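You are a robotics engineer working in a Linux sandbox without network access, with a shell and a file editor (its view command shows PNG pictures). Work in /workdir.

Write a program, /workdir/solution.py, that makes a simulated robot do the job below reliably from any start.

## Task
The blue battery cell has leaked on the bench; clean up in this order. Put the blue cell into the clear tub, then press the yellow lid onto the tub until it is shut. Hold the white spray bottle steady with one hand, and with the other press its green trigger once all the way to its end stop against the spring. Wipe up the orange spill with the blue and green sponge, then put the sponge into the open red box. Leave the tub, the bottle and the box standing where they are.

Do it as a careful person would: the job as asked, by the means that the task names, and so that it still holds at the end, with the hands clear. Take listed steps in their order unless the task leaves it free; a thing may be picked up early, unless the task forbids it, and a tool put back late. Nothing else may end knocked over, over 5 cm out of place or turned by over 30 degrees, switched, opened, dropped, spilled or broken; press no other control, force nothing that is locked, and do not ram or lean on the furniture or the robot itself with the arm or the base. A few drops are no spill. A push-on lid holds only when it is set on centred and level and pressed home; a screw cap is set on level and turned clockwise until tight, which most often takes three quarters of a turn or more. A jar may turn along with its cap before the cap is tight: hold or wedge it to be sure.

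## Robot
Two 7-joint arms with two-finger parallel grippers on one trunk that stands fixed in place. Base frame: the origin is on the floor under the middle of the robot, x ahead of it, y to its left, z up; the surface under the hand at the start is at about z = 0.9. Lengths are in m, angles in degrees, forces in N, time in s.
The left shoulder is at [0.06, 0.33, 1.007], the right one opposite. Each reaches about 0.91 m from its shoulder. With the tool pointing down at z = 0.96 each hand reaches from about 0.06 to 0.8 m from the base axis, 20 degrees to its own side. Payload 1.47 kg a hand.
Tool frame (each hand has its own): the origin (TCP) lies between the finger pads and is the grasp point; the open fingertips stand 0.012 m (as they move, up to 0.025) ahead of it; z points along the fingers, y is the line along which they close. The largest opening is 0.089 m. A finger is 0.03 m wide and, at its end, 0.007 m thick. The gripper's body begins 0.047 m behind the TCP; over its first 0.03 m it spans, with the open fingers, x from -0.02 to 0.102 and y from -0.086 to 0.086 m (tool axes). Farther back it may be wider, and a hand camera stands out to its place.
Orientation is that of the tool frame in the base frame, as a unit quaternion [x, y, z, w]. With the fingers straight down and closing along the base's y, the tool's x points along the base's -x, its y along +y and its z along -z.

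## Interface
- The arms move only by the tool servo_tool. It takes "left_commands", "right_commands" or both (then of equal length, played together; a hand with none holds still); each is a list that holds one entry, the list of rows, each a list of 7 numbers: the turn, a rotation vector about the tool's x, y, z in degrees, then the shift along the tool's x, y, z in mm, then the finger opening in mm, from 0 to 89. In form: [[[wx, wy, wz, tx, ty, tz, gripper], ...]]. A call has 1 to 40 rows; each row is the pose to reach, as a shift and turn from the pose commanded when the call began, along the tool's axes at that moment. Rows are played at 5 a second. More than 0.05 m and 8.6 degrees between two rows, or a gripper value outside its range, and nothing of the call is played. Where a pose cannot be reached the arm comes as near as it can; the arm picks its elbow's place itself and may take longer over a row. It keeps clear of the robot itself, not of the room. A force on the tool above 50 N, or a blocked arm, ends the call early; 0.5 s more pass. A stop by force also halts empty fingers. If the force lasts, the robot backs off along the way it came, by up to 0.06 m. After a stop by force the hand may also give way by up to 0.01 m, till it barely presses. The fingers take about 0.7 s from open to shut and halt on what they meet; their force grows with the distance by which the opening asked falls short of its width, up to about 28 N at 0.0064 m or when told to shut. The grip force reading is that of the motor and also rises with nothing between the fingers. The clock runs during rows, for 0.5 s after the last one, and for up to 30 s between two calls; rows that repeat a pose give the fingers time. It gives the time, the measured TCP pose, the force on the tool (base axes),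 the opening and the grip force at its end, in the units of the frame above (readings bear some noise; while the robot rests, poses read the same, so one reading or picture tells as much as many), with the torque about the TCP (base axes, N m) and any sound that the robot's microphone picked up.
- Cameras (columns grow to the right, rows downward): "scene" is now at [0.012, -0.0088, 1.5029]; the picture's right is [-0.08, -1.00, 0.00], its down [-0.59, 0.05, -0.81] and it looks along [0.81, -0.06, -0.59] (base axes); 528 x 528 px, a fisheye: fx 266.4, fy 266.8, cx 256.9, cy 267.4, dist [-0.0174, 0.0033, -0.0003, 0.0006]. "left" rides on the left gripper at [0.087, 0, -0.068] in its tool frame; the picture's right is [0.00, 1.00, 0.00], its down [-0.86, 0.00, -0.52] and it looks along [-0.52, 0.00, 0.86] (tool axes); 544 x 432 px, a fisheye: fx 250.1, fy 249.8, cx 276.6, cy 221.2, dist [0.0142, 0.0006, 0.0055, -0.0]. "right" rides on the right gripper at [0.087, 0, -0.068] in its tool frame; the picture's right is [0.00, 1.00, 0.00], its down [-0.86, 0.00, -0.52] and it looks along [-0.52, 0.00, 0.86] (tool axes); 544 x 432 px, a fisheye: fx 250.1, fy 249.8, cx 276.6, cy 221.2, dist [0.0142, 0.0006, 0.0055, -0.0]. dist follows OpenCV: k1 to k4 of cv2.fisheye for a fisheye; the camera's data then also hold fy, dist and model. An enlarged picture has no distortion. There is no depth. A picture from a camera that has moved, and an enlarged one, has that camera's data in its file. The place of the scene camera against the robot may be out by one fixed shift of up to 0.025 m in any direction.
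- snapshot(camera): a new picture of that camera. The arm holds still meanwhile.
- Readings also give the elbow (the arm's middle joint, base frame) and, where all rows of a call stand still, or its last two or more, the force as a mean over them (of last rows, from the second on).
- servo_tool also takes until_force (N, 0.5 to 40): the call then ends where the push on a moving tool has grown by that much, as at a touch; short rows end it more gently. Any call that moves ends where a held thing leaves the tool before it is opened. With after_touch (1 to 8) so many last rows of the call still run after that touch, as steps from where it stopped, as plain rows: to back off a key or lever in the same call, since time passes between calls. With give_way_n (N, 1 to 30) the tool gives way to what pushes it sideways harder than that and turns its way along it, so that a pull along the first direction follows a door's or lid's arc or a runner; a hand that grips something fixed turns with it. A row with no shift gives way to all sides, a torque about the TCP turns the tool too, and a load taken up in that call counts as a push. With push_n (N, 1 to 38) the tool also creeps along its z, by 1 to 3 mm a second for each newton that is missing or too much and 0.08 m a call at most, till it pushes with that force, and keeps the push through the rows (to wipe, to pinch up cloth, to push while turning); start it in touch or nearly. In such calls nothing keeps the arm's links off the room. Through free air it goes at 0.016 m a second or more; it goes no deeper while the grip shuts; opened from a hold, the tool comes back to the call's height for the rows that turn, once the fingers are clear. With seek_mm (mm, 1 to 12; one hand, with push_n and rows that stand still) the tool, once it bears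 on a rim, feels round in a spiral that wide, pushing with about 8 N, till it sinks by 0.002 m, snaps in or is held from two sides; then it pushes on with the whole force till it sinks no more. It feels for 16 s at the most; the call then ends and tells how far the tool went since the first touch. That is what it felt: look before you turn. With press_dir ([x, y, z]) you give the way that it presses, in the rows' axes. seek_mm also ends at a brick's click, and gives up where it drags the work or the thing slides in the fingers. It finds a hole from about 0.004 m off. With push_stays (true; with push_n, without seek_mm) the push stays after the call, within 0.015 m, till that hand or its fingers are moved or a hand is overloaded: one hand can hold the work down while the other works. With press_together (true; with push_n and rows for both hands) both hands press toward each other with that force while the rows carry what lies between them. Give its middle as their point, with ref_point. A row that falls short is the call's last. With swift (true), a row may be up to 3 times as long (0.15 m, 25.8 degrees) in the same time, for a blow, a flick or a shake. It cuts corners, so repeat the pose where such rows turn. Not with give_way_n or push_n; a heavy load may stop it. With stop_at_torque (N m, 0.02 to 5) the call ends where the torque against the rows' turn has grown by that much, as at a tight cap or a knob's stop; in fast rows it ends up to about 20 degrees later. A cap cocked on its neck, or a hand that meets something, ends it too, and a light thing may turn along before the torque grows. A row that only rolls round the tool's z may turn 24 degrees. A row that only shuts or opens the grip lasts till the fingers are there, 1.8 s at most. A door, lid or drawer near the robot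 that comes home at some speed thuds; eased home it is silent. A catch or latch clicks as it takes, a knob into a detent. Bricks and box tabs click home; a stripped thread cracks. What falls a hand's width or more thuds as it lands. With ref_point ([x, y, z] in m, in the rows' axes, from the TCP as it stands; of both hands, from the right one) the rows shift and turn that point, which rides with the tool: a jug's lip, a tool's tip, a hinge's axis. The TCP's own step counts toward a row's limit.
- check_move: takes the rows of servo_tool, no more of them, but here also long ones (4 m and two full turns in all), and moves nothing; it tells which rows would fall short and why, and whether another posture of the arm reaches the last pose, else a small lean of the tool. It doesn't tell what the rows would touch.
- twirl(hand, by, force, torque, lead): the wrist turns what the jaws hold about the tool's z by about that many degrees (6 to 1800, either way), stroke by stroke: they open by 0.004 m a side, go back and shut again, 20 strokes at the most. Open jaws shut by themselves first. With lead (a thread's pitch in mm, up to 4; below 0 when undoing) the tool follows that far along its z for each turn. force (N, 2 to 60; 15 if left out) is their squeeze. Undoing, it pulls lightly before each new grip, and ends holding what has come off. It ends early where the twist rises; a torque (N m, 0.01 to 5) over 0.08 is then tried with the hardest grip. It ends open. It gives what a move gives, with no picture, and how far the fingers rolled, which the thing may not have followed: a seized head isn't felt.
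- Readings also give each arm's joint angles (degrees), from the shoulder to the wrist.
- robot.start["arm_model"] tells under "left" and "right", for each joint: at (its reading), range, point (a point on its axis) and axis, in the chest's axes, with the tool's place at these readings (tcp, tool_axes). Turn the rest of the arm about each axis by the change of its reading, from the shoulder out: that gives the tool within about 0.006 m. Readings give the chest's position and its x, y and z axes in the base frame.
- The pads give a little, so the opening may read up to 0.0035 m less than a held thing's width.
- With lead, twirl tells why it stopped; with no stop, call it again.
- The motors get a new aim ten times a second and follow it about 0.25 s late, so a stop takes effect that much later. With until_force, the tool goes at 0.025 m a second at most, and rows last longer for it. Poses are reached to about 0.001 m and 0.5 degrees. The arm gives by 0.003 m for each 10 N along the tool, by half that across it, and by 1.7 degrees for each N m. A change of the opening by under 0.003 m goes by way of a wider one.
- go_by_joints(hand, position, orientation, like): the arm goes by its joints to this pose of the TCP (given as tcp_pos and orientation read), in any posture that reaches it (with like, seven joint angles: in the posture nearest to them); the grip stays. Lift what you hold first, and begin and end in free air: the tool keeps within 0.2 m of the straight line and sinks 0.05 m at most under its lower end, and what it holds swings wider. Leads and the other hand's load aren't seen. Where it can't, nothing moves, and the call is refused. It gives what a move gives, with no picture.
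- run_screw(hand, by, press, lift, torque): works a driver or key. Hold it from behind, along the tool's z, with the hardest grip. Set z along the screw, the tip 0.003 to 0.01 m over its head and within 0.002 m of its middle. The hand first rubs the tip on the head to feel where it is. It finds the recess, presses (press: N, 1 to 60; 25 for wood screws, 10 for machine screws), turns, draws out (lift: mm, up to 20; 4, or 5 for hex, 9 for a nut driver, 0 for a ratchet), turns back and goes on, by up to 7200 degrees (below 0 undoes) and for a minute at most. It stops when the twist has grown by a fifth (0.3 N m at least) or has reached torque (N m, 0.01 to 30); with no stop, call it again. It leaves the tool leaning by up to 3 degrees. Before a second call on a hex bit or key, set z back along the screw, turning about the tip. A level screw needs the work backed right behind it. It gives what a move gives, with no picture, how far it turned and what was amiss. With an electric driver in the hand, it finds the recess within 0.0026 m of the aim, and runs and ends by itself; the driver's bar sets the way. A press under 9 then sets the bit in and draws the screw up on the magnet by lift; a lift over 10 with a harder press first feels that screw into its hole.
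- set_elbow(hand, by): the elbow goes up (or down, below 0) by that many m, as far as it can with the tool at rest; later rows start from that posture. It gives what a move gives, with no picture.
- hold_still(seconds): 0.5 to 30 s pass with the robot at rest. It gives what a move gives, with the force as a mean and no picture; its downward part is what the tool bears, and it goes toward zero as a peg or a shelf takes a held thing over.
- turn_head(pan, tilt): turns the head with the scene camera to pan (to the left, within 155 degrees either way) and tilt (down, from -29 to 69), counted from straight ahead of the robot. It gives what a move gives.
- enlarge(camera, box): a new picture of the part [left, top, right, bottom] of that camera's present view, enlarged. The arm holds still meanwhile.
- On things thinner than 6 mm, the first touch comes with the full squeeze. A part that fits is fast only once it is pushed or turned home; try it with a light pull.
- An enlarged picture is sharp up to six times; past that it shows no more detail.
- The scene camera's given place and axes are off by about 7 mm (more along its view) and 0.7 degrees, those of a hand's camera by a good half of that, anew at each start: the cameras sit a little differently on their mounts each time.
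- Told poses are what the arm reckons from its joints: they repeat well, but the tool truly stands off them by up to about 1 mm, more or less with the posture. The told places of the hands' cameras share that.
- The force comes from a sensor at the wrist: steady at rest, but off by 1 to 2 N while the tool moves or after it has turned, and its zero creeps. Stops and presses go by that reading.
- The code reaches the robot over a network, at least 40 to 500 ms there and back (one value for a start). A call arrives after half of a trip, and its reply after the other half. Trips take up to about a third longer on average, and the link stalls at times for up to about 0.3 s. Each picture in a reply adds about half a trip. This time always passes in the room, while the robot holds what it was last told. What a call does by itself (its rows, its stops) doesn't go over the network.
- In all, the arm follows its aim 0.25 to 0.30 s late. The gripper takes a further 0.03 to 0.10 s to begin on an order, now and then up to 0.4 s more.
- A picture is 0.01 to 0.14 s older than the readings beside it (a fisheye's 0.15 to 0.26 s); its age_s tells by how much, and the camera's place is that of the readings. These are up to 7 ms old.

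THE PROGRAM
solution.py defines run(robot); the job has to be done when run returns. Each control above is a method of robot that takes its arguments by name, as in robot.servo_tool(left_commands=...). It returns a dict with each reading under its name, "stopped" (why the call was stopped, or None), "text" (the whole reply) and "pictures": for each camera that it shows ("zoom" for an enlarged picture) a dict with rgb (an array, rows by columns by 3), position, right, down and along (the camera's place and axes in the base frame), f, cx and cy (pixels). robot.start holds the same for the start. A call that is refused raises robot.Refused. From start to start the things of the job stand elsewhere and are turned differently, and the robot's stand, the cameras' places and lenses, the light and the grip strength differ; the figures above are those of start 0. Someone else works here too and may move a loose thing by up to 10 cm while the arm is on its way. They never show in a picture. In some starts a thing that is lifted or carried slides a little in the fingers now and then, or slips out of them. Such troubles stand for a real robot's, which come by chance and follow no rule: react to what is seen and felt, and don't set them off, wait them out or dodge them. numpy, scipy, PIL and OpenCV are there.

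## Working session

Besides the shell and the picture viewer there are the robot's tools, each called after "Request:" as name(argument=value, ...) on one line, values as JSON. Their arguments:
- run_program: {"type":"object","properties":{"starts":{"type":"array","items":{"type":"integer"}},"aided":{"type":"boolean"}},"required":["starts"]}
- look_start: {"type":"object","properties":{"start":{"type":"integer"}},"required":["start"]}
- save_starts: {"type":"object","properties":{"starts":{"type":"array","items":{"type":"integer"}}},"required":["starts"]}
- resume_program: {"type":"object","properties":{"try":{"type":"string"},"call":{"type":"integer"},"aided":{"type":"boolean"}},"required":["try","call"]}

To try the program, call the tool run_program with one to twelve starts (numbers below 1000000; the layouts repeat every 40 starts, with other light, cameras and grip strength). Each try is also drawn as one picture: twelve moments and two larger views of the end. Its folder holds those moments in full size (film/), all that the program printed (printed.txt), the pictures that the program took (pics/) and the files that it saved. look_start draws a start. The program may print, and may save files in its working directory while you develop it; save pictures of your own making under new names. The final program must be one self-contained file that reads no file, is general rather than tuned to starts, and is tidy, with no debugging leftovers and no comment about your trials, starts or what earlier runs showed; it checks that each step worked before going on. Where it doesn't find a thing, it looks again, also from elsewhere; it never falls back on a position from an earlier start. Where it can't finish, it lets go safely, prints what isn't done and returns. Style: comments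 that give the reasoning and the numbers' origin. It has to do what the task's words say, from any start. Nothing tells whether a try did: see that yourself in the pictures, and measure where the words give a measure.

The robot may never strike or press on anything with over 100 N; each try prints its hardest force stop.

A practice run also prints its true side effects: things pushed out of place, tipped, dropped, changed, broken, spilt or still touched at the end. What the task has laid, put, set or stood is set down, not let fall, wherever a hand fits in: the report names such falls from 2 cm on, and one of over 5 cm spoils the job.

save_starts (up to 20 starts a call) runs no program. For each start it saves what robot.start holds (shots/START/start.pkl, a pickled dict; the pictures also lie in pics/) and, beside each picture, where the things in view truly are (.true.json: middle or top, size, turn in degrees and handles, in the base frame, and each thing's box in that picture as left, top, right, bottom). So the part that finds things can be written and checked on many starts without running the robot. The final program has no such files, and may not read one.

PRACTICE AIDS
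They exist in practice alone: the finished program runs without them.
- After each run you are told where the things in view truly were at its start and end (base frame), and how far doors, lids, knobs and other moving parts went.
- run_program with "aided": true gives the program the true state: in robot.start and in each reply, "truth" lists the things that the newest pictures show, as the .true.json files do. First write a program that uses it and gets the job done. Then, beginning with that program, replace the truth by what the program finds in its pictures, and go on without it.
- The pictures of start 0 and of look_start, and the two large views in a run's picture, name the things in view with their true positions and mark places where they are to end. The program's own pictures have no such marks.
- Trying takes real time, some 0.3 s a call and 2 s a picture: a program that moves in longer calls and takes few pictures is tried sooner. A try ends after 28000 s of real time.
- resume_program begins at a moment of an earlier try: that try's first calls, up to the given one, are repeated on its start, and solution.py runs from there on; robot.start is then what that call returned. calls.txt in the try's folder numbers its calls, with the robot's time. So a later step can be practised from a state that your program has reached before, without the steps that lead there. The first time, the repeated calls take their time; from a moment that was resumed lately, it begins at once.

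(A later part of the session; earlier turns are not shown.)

```bash
cd /workdir; ls; wc -l src/*.py
```

```text
dev
pics
runs
shots
solution.py
src
start0
    20 src/p00_head.py
   146 src/p10_geom.py
   301 src/p20_world.py
    91 src/p30_rig.py
    71 src/p40_things.py
    33 src/p45_bench.py
   119 src/p50_view.py
   130 src/p52_find.py
    29 src/p54_tub.py
    99 src/p56_room.py
   266 src/p60_job.py
    86 src/p62_survey.py
   242 src/p70_carry.py
    84 src/p71_drag.py
   186 src/p72_lid.py
   170 src/p74_spray.py
    80 src/p76_wipe.py
   114 src/p78_box.py
    68 src/p90_main.py
  2335 total
```

```bash
cd /workdir; cat src/p70_carry.py
```

```text
# ---------------------------------------------------------------- carrying the cell and the sponge

HOME = {"cell": "tub", "sponge": "box"}


def by_thickness(held):
    return held.name == "sponge" and abs(held.R[1, 2]) > 0.7


def openings(held):
    """Openings to approach, to hold and to let go. The sponge is soft, and is squeezed to about half."""
    if held.name == "sponge":
        return (0.070, 0.014, 0.044) if by_thickness(held) else (0.086, 0.038, 0.076)
    return (0.060, 0.0, 0.028) if held.name == "cell" else (0.030, 0.0, 0.030)


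def standing(cell):
    return abs(cell.R[2, 2]) > 0.7


def grips(thing):
    """Costs and tool poses, in the thing's axes, that take it across its width from above. Leaning
    fingers reach farther, and so does a lying thing that is taken by one end."""
    upright = thing.name == "cell" and standing(thing)
    along = heading(azimuth(thing.R[:, 2] if thing.name == "cell" and not upright else thing.R[:, 0]))
    kinds = [(0, 0, 0), (20, 180, 0), (35, 180, 0), (50, 180, 0)]
    if thing.name == "sponge":
        kinds += [(20, 0, 0.03), (35, 0, 0.03), (35, 180, 0.03), (55, 180, 0.03)]
    elif not upright:
        kinds += [(0, 0, 0.018), (20, 180, 0.018), (35, 180, 0.018), (50, 180, 0.018)]
    for lean, roll, back in kinds:
        R = tool(azimuth(along), lean, roll)
        # The pads' middle is 12 mm ahead of the TCP and 12 mm from the tips, which are 30 mm wide.
        lowest = BENCH + (0.003 if thing.name == "cell" else 0.009) - 0.012 * R[2, 2] + 0.015 * abs(R[2, 0])
        pads = at_height(thing.p - back * along, thing.p[2] + 0.014 if upright else max(lowest, thing.p[2]))
        yield lean / 60 + 20 * back, (thing.R.T @ (pads - 0.012 * R[:, 2] - thing.p), thing.R.T @ R)


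def grasp_runs(thing, grip):
    """The grasp, and the pose 7 cm back from it, halfway between upward and along the fingers."""
    if thing.name == "cell" and standing(thing):
        side, askew = np.arange(0, 360, 15), 0
    else:
        side, askew = grid((0, 180), (0, -10, 10, -20, 20))      # the fingers straighten a thing that lies askew
    axes = thing.turned(side + askew)
    p, R = thing.p + axes @ grip[0], axes @ grip[1]
    return [(p, R), (p + 0.07 * unit(UP - R[..., 2]), R)], np.abs(askew) / 10


def on_floor(held, R, shift, gap):
    """TCP places, from the foot of the tub or box, that leave the held thing that gap over its floor."""
    filling = placed(FILLING[held.name], 0 * shift, R @ held.R)
    return shift - R @ held.p + (FLOOR + gap - (filling[..., 2] - filling[..., 3]).min(-1))[:, None] * UP


def cell_spots(held):
    """The cell in the tub: tool places and axes, gaps and costs. The fingers are too short to lay
    it flat on the floor, so one that was taken lying is set on its end at a slant, and keels over."""
    yaw, pitch, x, gap = grid(np.arange(0, 360, 15), np.arange(0, 360, 15), (0, -0.012, 0.012, -0.024, 0.024), (0, 0.008, 0.016, 0.024))
    R = turn(2, yaw) @ turn(1, pitch) @ turn(2, 90 - azimuth(held.R[1])) @ held.R.T
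    fall = gap + 0.024 * np.abs(np.cos(np.radians(pitch))) * (pitch % 180 > 0)
    cost = np.where((R[:, 2, 2] < -0.3) & (fall < 0.04), np.abs(x) / 0.04 + np.interp(fall, (0, 0.018, 0.04), (0, 2, 7)), np.inf)
    return on_floor(held, R, x[:, None] * heading(yaw), gap), R, gap, cost


def settling(p, R):
    """For poses of the sponge in the box's axes: how high its middle comes to rest when it tips
    about its lowest corner, and how far it would then lie beyond the walls, 144 x 94 mm apart."""
    rows, half = np.arange(len(p)), SPONGE_HALF
    face = (np.abs(R[:, 2]) / half * (1.3, 1.0, 0.8)).argmax(1)      # when in doubt, the worse face
    normal = R[rows, :, face] * np.sign(R[rows, 2, face])[:, None]
    tip = Rotation.from_rotvec(unit(np.cross(normal, UP) + 1e-9) * np.arccos(np.clip(normal[:, 2:], -1, 1))).as_matrix()
    corners = p[:, None] + (balls((-1, 1), (-1, 1), (-1, 1), 0)[:, :3] * half) @ np.swapaxes(R, 1, 2)
    pivot = corners[rows, corners[..., 2].argmin(1)][:, None]
    lying = pivot + (corners - pivot) @ np.swapaxes(tip, 1, 2)
    return FLOOR + half[face], (np.abs(lying[..., :2]) - (0.072, 0.047)).max((1, 2))


def best_of_each(cost, kind, count):
    """Indices of the few cheapest of each kind, cheapest first."""
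    order = np.lexsort((cost, kind))
    order = order[np.arange(len(order)) - np.searchsorted(kind[order], kind[order]) < count]
    return order[np.argsort(cost[order])]


def sponge_spots(job, hand, held):
    """The same for the sponge, in the box's axes. Room is short between the walls, the open lid
    and the end of the arm's reach, so random poses are bred for wide margins and for a sponge
    that sinks little and ends under the rim."""
    box, arm, random = job.things["box"], job.rig.arms[hand], np.random.default_rng(0)
    count = 30000
    lean = random.normal(0, (12, 35, 15), (count, 3)) + random.integers(4, size=(count, 3)) * (90, 0, 180)
    R = turn(2, lean[:, 2]) @ turn(1, lean[:, 1]) @ turn(0, lean[:, 0]) @ held.R.T
    R[:count // 3] = Rotation.random(count // 3, random).as_matrix()
    low, high = np.array([(-0.045, 0.045), (-0.025, 0.025), (0, 0.03)]).T      # its place, and the gap under it
    spot = random.uniform(low, high, (count, 3)) * random.random((count, 1))
    for step in (0.2, 0.15, 0.1, 0.07, 0.05, 0.03, 0.02, 0.0):
        p = on_floor(held, R, spot * (1, 1, 0), spot[:, 2])
        over = box.p + p @ box.R.T + (0.072 - spot[:, 2:]) * UP
        margin = np.where(R[:, 2, 2] < 0, arm.spare_reach(over, box.R @ R) + 0.004, -1)
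        some = np.argsort(margin < -0.03, kind="stable")[:5000]
        p, R, spot, margin = p[some], R[some], spot[some], margin[some]
        for rise in (0, 0.02, 0.045):
            margin = np.minimum(margin, job.plan.hand_room(
                box.p + p @ box.R.T + rise * UP, box.R @ R, openings(held)[2], held.filling(), ("bench", "sponge")))
        middle = p + R @ held.p
        rest, beyond = settling(middle, R @ held.R)
        sink = middle[:, 2] - rest
        cost = (np.interp(sink, (0, 0.017, 0.04, 0.1), (0, 0.7, 3, 30)) + 500 * np.maximum(0, middle[:, 2] - 0.065) + np.interp(margin, (-1, 0.002, 0.008), (1000, 2.5, 0))
                + np.maximum(np.interp(rest, (0.019, 0.033, 0.048), (0, 0.8, 6)), np.interp(beyond, (-0.002, 0.02), (0, 5))))
        best = best_of_each(cost, (4 * R[:, :, 2]).round() @ (1, 9, 81) + 999 * (R[:, :2, 0] > 0) @ (1, 2), 12)[:200]
        result = p[best], R[best], spot[best, 2], np.where((margin[best] > 0.002) & (sink[best] < 0.041), cost[best], np.inf)
        parents = np.concatenate([best, random.choice(best, 2000)])
        noise = random.normal(0, step, (len(parents), 6))
        noise[:len(best)] = 0
        R = Rotation.from_rotvec(noise[:, :3]).as_matrix() @ R[parents]
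        spot = np.clip(spot[parents] + 0.05 * noise[:, 3:], low, high)
    return result


def face_down(held):
    """The sponge's axes when it lies flat under the fingers, whichever face is up."""
    return turn(0, 0 if held.R[2, 2] < 0 else 180)


def stow_runs(job, hand, held):
    """For a place of the tub or box: the poses that set the held thing in, and those over its rim."""
    p, R, gap, cost = cell_spots(held) if held.name == "cell" else sponge_spots(job, hand, held)

    def runs(home):
        low, axes = home.p + p @ home.R.T, home.R @ R
        return [(low, axes), (low + (home.middle()[2] - BENCH + 0.012 - gap)[:, None] * UP, axes)], cost
    return runs


def in_hand(name, grip):
    return Thing(name, -grip[1].T @ grip[0], grip[1].T)


def grasp_cost(job, hand, thing, grip):
    poses, cost = grasp_runs(thing, grip)
    return cheapest(job.alone(hand, poses, openings(in_hand(thing.name, grip))[0], cost, skip=(thing.name, "bench")))


def stow_cost(job, hand, held):
    poses, cost = stow_runs(job, hand, held)(job.things[HOME[held.name]])
    return cheapest(job.alone(hand, poses, openings(held)[2], cost, load=held.filling(), skip=(held.name, "bench")))


def choose_grip(job, name, errand):
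    """The hand and grip that take a thing best and also serve for what is to be done with it, if there are any."""
    options = []
    for hand in HANDS:
        for cost, grip in grips(job.things[name]):
            cost += grasp_cost(job, hand, job.things[name], grip)
            if np.isfinite(cost):
                options.append((cost + errand(hand, in_hand(name, grip)), hand, grip))
    cost, *choice = min(options, key=lambda option: option[0], default=[np.inf])
    return choice if np.isfinite(cost) else None


def pick(job, name, hand, grip):
    wide, squeeze, _ = openings(in_hand(name, grip))
    job.rig.fingers(hand, wide)
    (p, R), (over, _) = job.approach(hand, name, lambda thing: grasp_runs(thing, grip), wide, (name, "bench"))
    job.rig.move(hand, (over, R), p + 0.7 * (over - p))
    job.rig.move(hand, p, until_force=6)
    job.take(hand, name, squeeze)
    job.rig.move(hand, over, speed=0.1)
    job.check_hold(hand)


def set_down(job, hand, suits=lambda thing: True):
    """Sets the held thing on a free spot of the bench, the way up that it was taken; the sponge,
    which may have changed hands, goes on the face that is turned away from the fingers."""
    held, level = job.held[hand], job.things[job.held[hand].name]
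    if held.name == "sponge":
        face = (np.abs(held.R[2]) / SPONGE_HALF).argmax()
        level = Thing("sponge", (BENCH + SPONGE_HALF[face]) * UP, Rotation.align_vectors(-UP, held.R[2] * np.eye(3)[face])[0].as_matrix())
    x, y, yaw = grid(np.arange(0.2, 0.7, 0.05), np.arange(-0.6, 0.61, 0.05), np.arange(0, 360, 45))
    places, axes = np.column_stack([x, y, 0 * x + level.p[2]]), level.turned(yaw)
    room = job.plan.room(np.column_stack([places, 0 * x])[:, None], ("bench",))
    cost = np.where((room > 0.08) & (job.bench.inside(places) > 0.025), 5 * np.hypot(x - 0.45, y)
                    + np.interp(np.minimum(room, job.bench.inside(places)), (0, 0.08, 0.15), (6, 1, 0)), np.inf)
    p, R = holding(held, places, axes)
    job.park(OTHER[hand])
    runs = job.plan.reach(hand, [(p, R), (p + 0.06 * UP, R)], openings(held)[0],
                          cost, job.load(hand), () if held.name == "lid" else ("bench",), keep=60)
    i = job.go(hand, (run for run in runs if suits(Thing(held.name, places[run[1]], axes[run[1]]))), "to a free spot")
    job.lower(hand, p[i], beyond=0.012)
    job.let_go(hand, openings(held)[0])
    job.note(Thing(held.name, places[i], axes[i]))
    job.back_off(hand)


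def stow(job, hand):
    """Sets the cell into the tub or the sponge into the box."""
    held = job.held[hand]
    release = openings(held)[2]
    (p, R), (over, _) = job.approach(hand, HOME[held.name], stow_runs(job, hand, held), release, ("bench",))
    job.check_hold(hand)
    job.rig.move(hand, (over, R))
    job.lower(hand, p, beyond=0.008)
    if job.rig.pose(hand)[0][2] > max(BENCH + 0.065 - (R @ held.p)[2], p[2] + 0.003):      # it could sink by over 45 mm
        job.rig.move(hand, over, speed=0.08)
        raise Trouble(f"the {held.name} does not go down into the {HOME[held.name]}")
    # On the way up the fingers open as wide as there is room, lest the thing stay wedged between them.
    places, widths = np.linspace(job.rig.aim[hand][0], over, 12), np.arange(release, OPEN, 0.004)
    free = np.array([job.plan.hand_room(places, R, width, skip=(held.name,)) > 0.004 for width in widths[1:]])
    widths = np.minimum.accumulate(widths[free.cumprod(0).sum(0)][::-1])[::-1]
    job.let_go(hand, widths[0])
    job.rig.rows({hand: [(place, R, width) for place, width in zip(places, widths)]}, until_force=15)


def cell_in_tub(job):
    x, y, z = job.things["cell"].p - job.things["tub"].p
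    return z < 0.045 and np.hypot(x, y) < 0.042


def tub_the_cell(job):
    """A grip that cannot reach into the tub comes last: the cell is then set down halfway and taken anew."""
    job.inspect("tub")
    for _ in range(3):
        if not job.holder("cell"):
            if cell_in_tub(job):
                return
            choice = choose_grip(job, "cell", lambda hand, held: min(stow_cost(job, hand, held), 12.0))
            if not choice:
                raise Trouble("there is no way to take the cell")
            pick(job, "cell", *choice)
        hand = job.holder("cell")
        if np.isfinite(stow_cost(job, hand, job.held[hand])):
            stow(job, hand)
            if not job.spot("cell", job.view(hand)):      # from straight above a standing cell shows no blue
                job.inspect("cell", hand, 20)
        else:
            takers = [(cost + stow_cost(job, h, in_hand("cell", grip)), h, grip) for h in HANDS for cost, grip in grips(job.things["cell"])]
            _, taker, grip = min(takers, key=lambda taker: taker[0])
            set_down(job, hand, lambda cell: grasp_cost(job, taker, cell, grip) < 2.0)
    if job.holder("cell") or not cell_in_tub(job):
        raise Trouble("the cell is not in the tub")
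```

```bash
cd /workdir; cat src/p60_job.py src/p30_rig.py
```

```text
# ---------------------------------------------------------------- looking, going, picking, putting

CAMERA = np.array([0.087, 0.0, -0.068])     # a hand's camera in its tool axes
OPEN = 0.089
# The least match that counts as a find: about two thirds of what each thing gets in plain sight.
ENOUGH = {"box": 0.55, "lid": 0.55, "sponge": 0.5, "bottle": 0.42, "cell": 0.4, "tub": 0.24}


class Things(dict):
    def __missing__(self, name):
        raise Trouble(f"the {name} has not been found")


class Job:
    """What the robot knows of the bench, and the moves that all steps share."""

    def __init__(self, robot):
        self.rig = Rig(robot)
        self.plan = Planner(self.rig)
        self.mount = {hand: np.zeros(3) for hand in HANDS}
        self.things, self.bench, self.spill = Things(), None, None
        self.lost = set()      # things that have slipped away or are not where they were
        self.rounds, self.low_side = 0, 0.0
        self.sprayed, self.bottle_home, self.holds_tried = False, None, []
        self.held = dict.fromkeys(HANDS)      # per hand: the thing, in tool axes
        self.rest = {}
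        # Till the bench has been seen, the hands stay over anything as tall as the bottle.
        self.plan.obstacles["bench"] = [block((0.2, 2), 2, (0, BENCH + 0.28))]

    def note(self, thing):
        self.things[thing.name] = thing
        self.plan.obstacles[thing.name] = thing.solids()
        self.lost.discard(thing.name)

    def load(self, hand):
        return self.held[hand].filling() if self.held[hand] else NO_LOAD

    def holder(self, name):
        return next((hand for hand in HANDS if self.held[hand] and self.held[hand].name == name), None)

    def holds(self, hand):
        """The cell and the lid keep the fingers apart; the sponge, which gives, shows as 3 to 5 N of grip force."""
        name = self.held[hand].name
        low, high = {"cell": (0.012, 0.024), "lid": (0.004, 0.013), "sponge": (0.008, 0.065)}[name]
        return low < self.rig.width(hand) < high and self.rig.state[hand + "_finger_force"] > 1.0

    def check_hold(self, hand):
        if not self.holds(hand):
            raise Trouble(f"the {self.held[hand].name} is not in the fingers")

    def back_off(self, hand):
        """Takes a hand 6 cm up or back, whichever way has more room, unless it is in the open."""
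        arm, (p, R) = self.rig.arms[hand], self.rig.pose(hand)
        ways = unit([UP, -R[:, 2], UP - R[:, 2], UP + unit(arm.shoulder - p)])
        steps = p + np.array([0, 0.02, 0.04, 0.06])[:, None, None] * ways
        room = self.plan.hand_room(steps, np.broadcast_to(R, steps.shape + (3,)), self.rig.opening[hand], self.load(hand))
        if room[0, 0] < 0.03:
            score = np.minimum(room, 0.04).sum(0) - (arm.spare_reach(steps[-1], R) < 0) * 0.03
            self.rig.glide(hand, steps[-1, score.argmax()], until_force=12)

    def swing(self, hand, goal):
        """Goes to a posture on the joints' straight line; tells whether the arm kept to it. The tool
        goes by rows, since over a distance go_by_joints may pick quite another posture. Rows let
        the elbow drift, so it is put right on the spot before it is 5 cm off or short of room."""
        rig, plan, arm = self.rig, self.plan, self.rig.arms[hand]
        line = np.linspace(rig.joints(hand), goal, int(np.abs(goal - rig.joints(hand)).max() / 5) + 2)[1:]
        other = plan.standing(OTHER[hand])
        while len(line):
            q, count = rig.joints(hand), 0
            for meant in line:
                q = arm.follow(q, *arm.pose(meant))[0]
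                room, wanted = plan.arm_room(hand, np.array([q, meant]), other)
                if count and (plan.apart(hand, q, meant) > 0.05 or room < min(wanted, 0.02) - 0.005 or arm.slack(q) < 3):
                    break
                count += 1
            rig.move(hand, *zip(*arm.pose(line[:count])), speed=0.24)
            meant, line = line[count - 1], line[count:]
            if plan.apart(hand, rig.joints(hand), meant) > 0.02:
                rig.settle(hand, meant)
            if plan.apart(hand, rig.joints(hand), meant) > 0.06 or np.linalg.norm(rig.pose(hand)[0] - arm.pose(meant)[0]) > 0.01:
                rig.aim[hand] = rig.pose(hand)
                return False
        return True

    def go(self, hand, found, what):
        """Goes to the last posture of the first of the found runs to which there is a way; gives
        that run's candidate. Where the arm strays from the way, it is planned anew from there."""
        for _, candidate, postures in found:
            for _ in range(3):
                way = self.plan.way(hand, postures[-1], self.load(hand), self.bench, [run[0] for *_, run in self.parking(hand)])
                if way is None:
                    break
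                if all(self.swing(hand, q) for q in way):
                    return candidate
        raise Trouble(f"the {hand} hand finds no way {what}")

    def parking(self, hand):
        """Postures of an arm drawn back to its own side, out of the other's way."""
        if not self.rest.get(hand):
            side = 1 if hand == "left" else -1
            x, y, az = grid((0.16, 0.22, 0.28), (0.38, 0.44, 0.50), (-30, 0, 30, 60))
            places = np.column_stack([x, side * y, 0 * x + BENCH + 0.42])
            self.rest[hand] = self.plan.reach(hand, [(places, tool(side * az))], OPEN, 3 * (x - y), other=None)
        return self.rest[hand]

    def park(self, hand):
        if not any(self.plan.apart(hand, self.rig.joints(hand), postures[0]) < 0.06 for _, _, postures in self.parking(hand)):
            self.go(hand, self.parking(hand), "to its parking place")

    def alone(self, hand, poses, opening, cost=0.0, keep=1, **options):
        """Plans for one arm as if the other were parked."""
        other = self.plan.body(OTHER[hand], first(self.parking(OTHER[hand]), "parking place")[2][0], OPEN)
        return self.plan.reach(hand, poses, opening, cost, other=np.concatenate(other), keep=keep, **options)

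    def nearer(self, p):
        return min(HANDS, key=lambda hand: np.linalg.norm(p - self.rig.arms[hand].shoulder))

    def view(self, hand):
        """A picture of a hand's camera. Pictures are a quarter of a second old, hence the pause."""
        self.rig.call("hold_still", seconds=0.5)
        picture = self.rig.call("snapshot", camera=hand)["pictures"][hand]
        (p, R), other = self.rig.pose(hand), OTHER[hand]
        return View(picture, (p, R), self.mount[hand]).without(
            *self.plan.body(other, self.rig.joints(other), self.rig.width(other)), *self.plan.body(hand, self.rig.joints(hand), OPEN)[:2],
            placed(np.vstack([sight_spheres(self.rig.width(hand)), self.load(hand) + (0, 0, 0, 0.008)]), p, R))

    def viewpoints(self, hand, target, name, slant, unlike):
        """Tool poses that set the camera 0.22 m from a point of the named thing, their costs, and the
        room that the hand needs. The point lies 20 degrees off the tool's z, or as far from a load;
        the fingers begin at 45. The view should have that slant and differ from those in unlike."""
        az, lean, roll = grid(np.arange(0, 360, 30), (1, 20, 35, 50, 65), np.arange(0, 360, 30))
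        sight, load = tool(az, lean, roll), self.load(hand)
        aside = np.degrees(np.arctan2(CAMERA[0] - load[:, 0] - load[:, 3], load[:, 2] - CAMERA[2]))
        R = sight @ turn(1, np.clip(aside.min(initial=40) - 20, -8, 20))
        line = target - np.linspace(0.03, 0.22, 8)[:, None] * sight[:, None, :, 2]
        hidden = self.plan.room(np.concatenate([line, np.full(line.shape[:2] + (1,), 0.015)], -1),
                                ("bench",) if name == "box" else ("bench", name)) < 0
        cost = ((lean - slant) / 30) ** 2 + 4.0 * hidden
        if name == "bottle":      # from behind, its white head hides the green parts
            cost += 6 * np.maximum(0, heading(az) @ self.things[name].R[:, 0] - 0.3)
        for view in unlike:
            cost += 6 * np.maximum(0, sight[:, :, 2] @ unit(target - view.p) - 0.65)
        # An empty hand gets room to open there.
        return [(line[:, -1] - R @ CAMERA, R)], cost, load if self.held[hand] else hand_spheres(OPEN)[:20] + (0, 0, 0, 0.008)

    def face(self, hand, target, name="", slant=0, unlike=()):
        """A close view of a point, by this hand unless the other one gets a clearly better one."""
        def price(h):
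            poses, cost, load = self.viewpoints(h, target, name, slant, unlike)
            return cheapest(self.alone(h, poses, self.rig.opening[h], cost, load=load))

        own = price(hand)
        if own > 2 and price(OTHER[hand]) < own - 1.5:
            hand = OTHER[hand]
        poses, cost, load = self.viewpoints(hand, target, name, slant, unlike)
        self.park(OTHER[hand])
        self.go(hand, self.plan.reach(hand, poses, self.rig.opening[hand], cost, load), "to a viewpoint")
        return self.view(hand)

    def unmixed(self, name, views):
        """The views less the other things, which may hide the named one or share its colours."""
        others = [self.things[other].filling(0.006) for other in FILLING if other != name and other in self.plan.obstacles]
        return [view.without(*others) for view in views]

    def find(self, name, views, middle, radius, likely=lambda places: 1.0):
        """Notes a thing if the views show it within that radius, on the bench and not inside
        anything else; tells whether they do."""
        def prior(places):
            free = np.linalg.norm((places - middle)[..., :2], axis=-1) < radius
            if self.bench:
                probes = np.concatenate([places + 0.012 * UP, 0 * places[..., :1]], -1)[..., None, :]
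                free &= (self.bench.inside(places) > -0.01) & (self.plan.room(probes, ("bench", "fixtures", "cell", name)) > 0.004)
            return free * likely(places)

        views = self.unmixed(name, views)
        thing, quality = find_tub(views, middle, radius, 0.001 if radius < 0.2 else 0.003, prior) if name == "tub" else search(name, views, prior)
        if quality > ENOUGH[name]:
            self.note(thing)
            self.plan.obstacles["fixtures"] = [Fixtures(old.points, [thing]) for old in self.plan.obstacles.get("fixtures", ())]
        return quality > ENOUGH[name]

    def spot(self, name, view):
        """Whether a close view shows a thing within 2 cm of where it was; if so, its place is corrected."""
        before = self.things[name]
        if name == "tub":
            return self.find(name, [view], before.p, 0.02)
        views = self.unmixed(name, [view])
        thing = fit(before, views, freedom_of(before))
        if match(thing, views) < ENOUGH[name] or np.linalg.norm(thing.p - before.p) > 0.02:
            return False
        if name in ("box", "bottle"):      # one view leaves their places open, so the last three count
            views += before.views[:2]
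            thing = fit(thing, views, ON_BENCH)
            thing.views = views
        self.note(thing)
        return True

    def inspect(self, name, hand=None, slant=0, unlike=()):
        """Looks at a thing from close by, and gives the picture that shows it. Someone may have moved
        it by up to 10 cm; but a new place counts only if two views from different sides agree on it."""
        vain = []
        for _ in range(4):
            target = self.things[name].middle()
            view = self.face(hand or self.nearer(target), target, name, max(slant, 25 * len(vain[:1])), [*unlike, *vain])
            if self.spot(name, view):
                return view
            vain.append(view)
            if len(vain) > 1 and self.find(name, vain[-2:], target, 0.125):
                vain = []
        self.lost.add(name)
        raise Trouble(f"the {name} is not where it was")

    def approach(self, hand, name, runs, opening, skip):
        """runs(thing) offers runs of poses at a thing, and their costs. Goes to the last pose of
        the best and looks once more from there, since someone may have moved the thing meanwhile;
        gives the run as that look corrects it. If the thing does not show where it was, it is
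        inspected anew; if it then turns out to have stayed, it was only hidden."""
        stayed = False
        for _ in range(4):
            self.park(OTHER[hand])
            before = self.things[name]
            poses, cost = runs(before)
            i = self.go(hand, self.plan.reach(hand, poses, opening, cost, self.load(hand), skip), f"to the {name}")
            if not self.spot(name, self.view(hand)) and not stayed:
                self.inspect(name, hand, 50 if name == "bottle" else 20)
                stayed = np.linalg.norm(self.things[name].p - before.p) < 0.01
            elif np.trace(before.R.T @ self.things[name].R) > 2.95:      # turned by under 13 degrees
                return [(p[i], R[i]) for p, R in runs(self.things[name])[0]]
        raise Trouble(f"the {name} does not stay put")

    def take(self, hand, name, squeeze):
        """Shuts the fingers on a thing and notes how it lies in the hand."""
        thing, (p, R) = self.things[name], self.rig.pose(hand)
        self.rig.fingers(hand, squeeze)
        self.held[hand] = Thing(name, R.T @ (thing.p - p), R.T @ thing.R)
        del self.plan.obstacles[name]

    def let_go(self, hand, opening):
        """Opens the fingers and notes the thing where they leave it."""
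        held, (p, R) = self.held[hand], self.rig.pose(hand)
        self.rig.fingers(hand, opening)
        self.held[hand] = None
        self.note(Thing(held.name, p + R @ held.p, R @ held.R))

    def lower(self, hand, p, force=2.0, beyond=0.006):
        """Goes straight down to where the hand or its load should touch; tells whether it did.
        A touch more than 15 mm too early is a mishap."""
        self.rig.move(hand, p + 0.015 * UP, until_force=6, rest=1)
        return bool(self.rig.glide(hand, p - beyond * UP, speed=0.012, until_force=force))


def first(found, what):
    if not found:
        raise Trouble(f"there is no {what}")
    return found[0]


def cheapest(found):
    return found[0][0] if found else np.inf


def holding(held, p, R):
    """Tool poses that bring a held thing, given in tool axes, to the poses p, R."""
    R = R @ held.R.T
    return p - R @ held.p, R

# ---------------------------------------------------------------- driving the robot

class Rig:
    """The robot's controls, in base-frame poses, with the latest readings."""

    def __init__(self, robot):
        self.robot, self.state = robot, robot.start
        chest = np.array(robot.start["chest position"])
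        self.arms = {h: Arm(robot.start["arm_model"][h], chest) for h in HANDS}
        self.opening = {h: min(0.089, robot.start[h + "_grip_width"]) for h in HANDS}
        self.aim = {h: self.pose(h) for h in HANDS}      # rows count from the commanded pose
        self.snapped = False      # whether the microphone has picked up a snap

    def call(self, name, **arguments):
        try:
            reply = getattr(self.robot, name)(**arguments)
        except self.robot.Refused as refusal:
            raise Refusal(f"{name} was refused: {refusal}") from None
        if "left_tcp_pos" in reply:
            self.state = reply
        self.snapped |= "snap" in reply.get("text", "")
        return reply

    def pose(self, hand):
        return (np.array(self.state[hand + "_tcp_pos"]),
                Rotation.from_quat(self.state[hand + "_orientation"]).as_matrix())

    def joints(self, hand):
        return np.array(self.state[hand + "_joint angles"])

    def force(self, hand):
        return np.array(self.state[hand + "_force"])

    def width(self, hand):
        return self.state[hand + "_grip_width"]

    def rows(self, poses, **options):
        """Plays up to 40 poses (place, axes, opening) per hand; tells why the call was stopped, if it was."""
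        for hand, run in poses.items():
            p0, R0 = self.aim[hand]
            options[hand + "_commands"] = [[[*Rotation.from_matrix(R0.T @ R).as_rotvec(degrees=True).tolist(),
                                             *(1000 * R0.T @ (p - p0)).tolist(), float(np.clip(1000 * g, 0, 89))] for p, R, g in run]]
        reply = self.call("servo_tool", **options)
        for hand, run in poses.items():
            self.opening[hand] = run[-1][2]
            # After a stop or a row that fell short the robot counts from where the hand is.
            self.aim[hand] = self.pose(hand) if reply["stopped"] or "out of reach" in reply["text"] else run[-1][:2]
        return reply["stopped"]

    def glide(self, hand, *stops, opening=None, speed=0.15, rest=0, **options):
        """Straight moves through places or (place, axes), at five rows a second."""
        p0, R0 = self.aim[hand]
        opening = self.opening[hand] if opening is None else opening
        poses = []
        for stop in stops:
            p1, R1 = stop if isinstance(stop, tuple) else (stop, R0)
            swing = Rotation.from_matrix(R0.T @ R1).as_rotvec()
            n = int(max(np.linalg.norm(p1 - p0) * 5 / speed, np.degrees(np.linalg.norm(swing)) / 7)) + 1
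            poses += [(p0 + s * (p1 - p0), R0 @ Rotation.from_rotvec(s * swing).as_matrix(), opening)
                      for s in np.arange(1, n + 1) / n]
            p0, R0 = p1, R1
        poses += [(p0, R0, opening)] * rest
        for first in range(0, len(poses), 40):
            stopped = self.rows({hand: poses[first:first + 40]}, **options)
            if stopped:
                return stopped
        return None

    def move(self, hand, *stops, **options):
        """A glide that is expected to meet nothing."""
        stopped = self.glide(hand, *stops, **options)
        if stopped:
            raise Trouble(stopped)

    def fingers(self, hand, opening):
        """Sets the opening and waits for the fingers; gives the width that they came to."""
        self.rows({hand: [(*self.aim[hand], opening)]})
        return self.width(hand)

    def settle(self, hand, q):
        """Takes up a nearby posture that leaves the tool where it is, if the robot will."""
        p, R = self.arms[hand].pose(q)
        try:
            stopped = self.call("go_by_joints", hand=hand, position=p.tolist(), like=q.tolist(),
                                orientation=Rotation.from_matrix(R).as_quat().tolist())["stopped"]
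        except Refusal:
            return
        self.aim[hand] = self.pose(hand)
        if stopped:
            raise Trouble(stopped)
```

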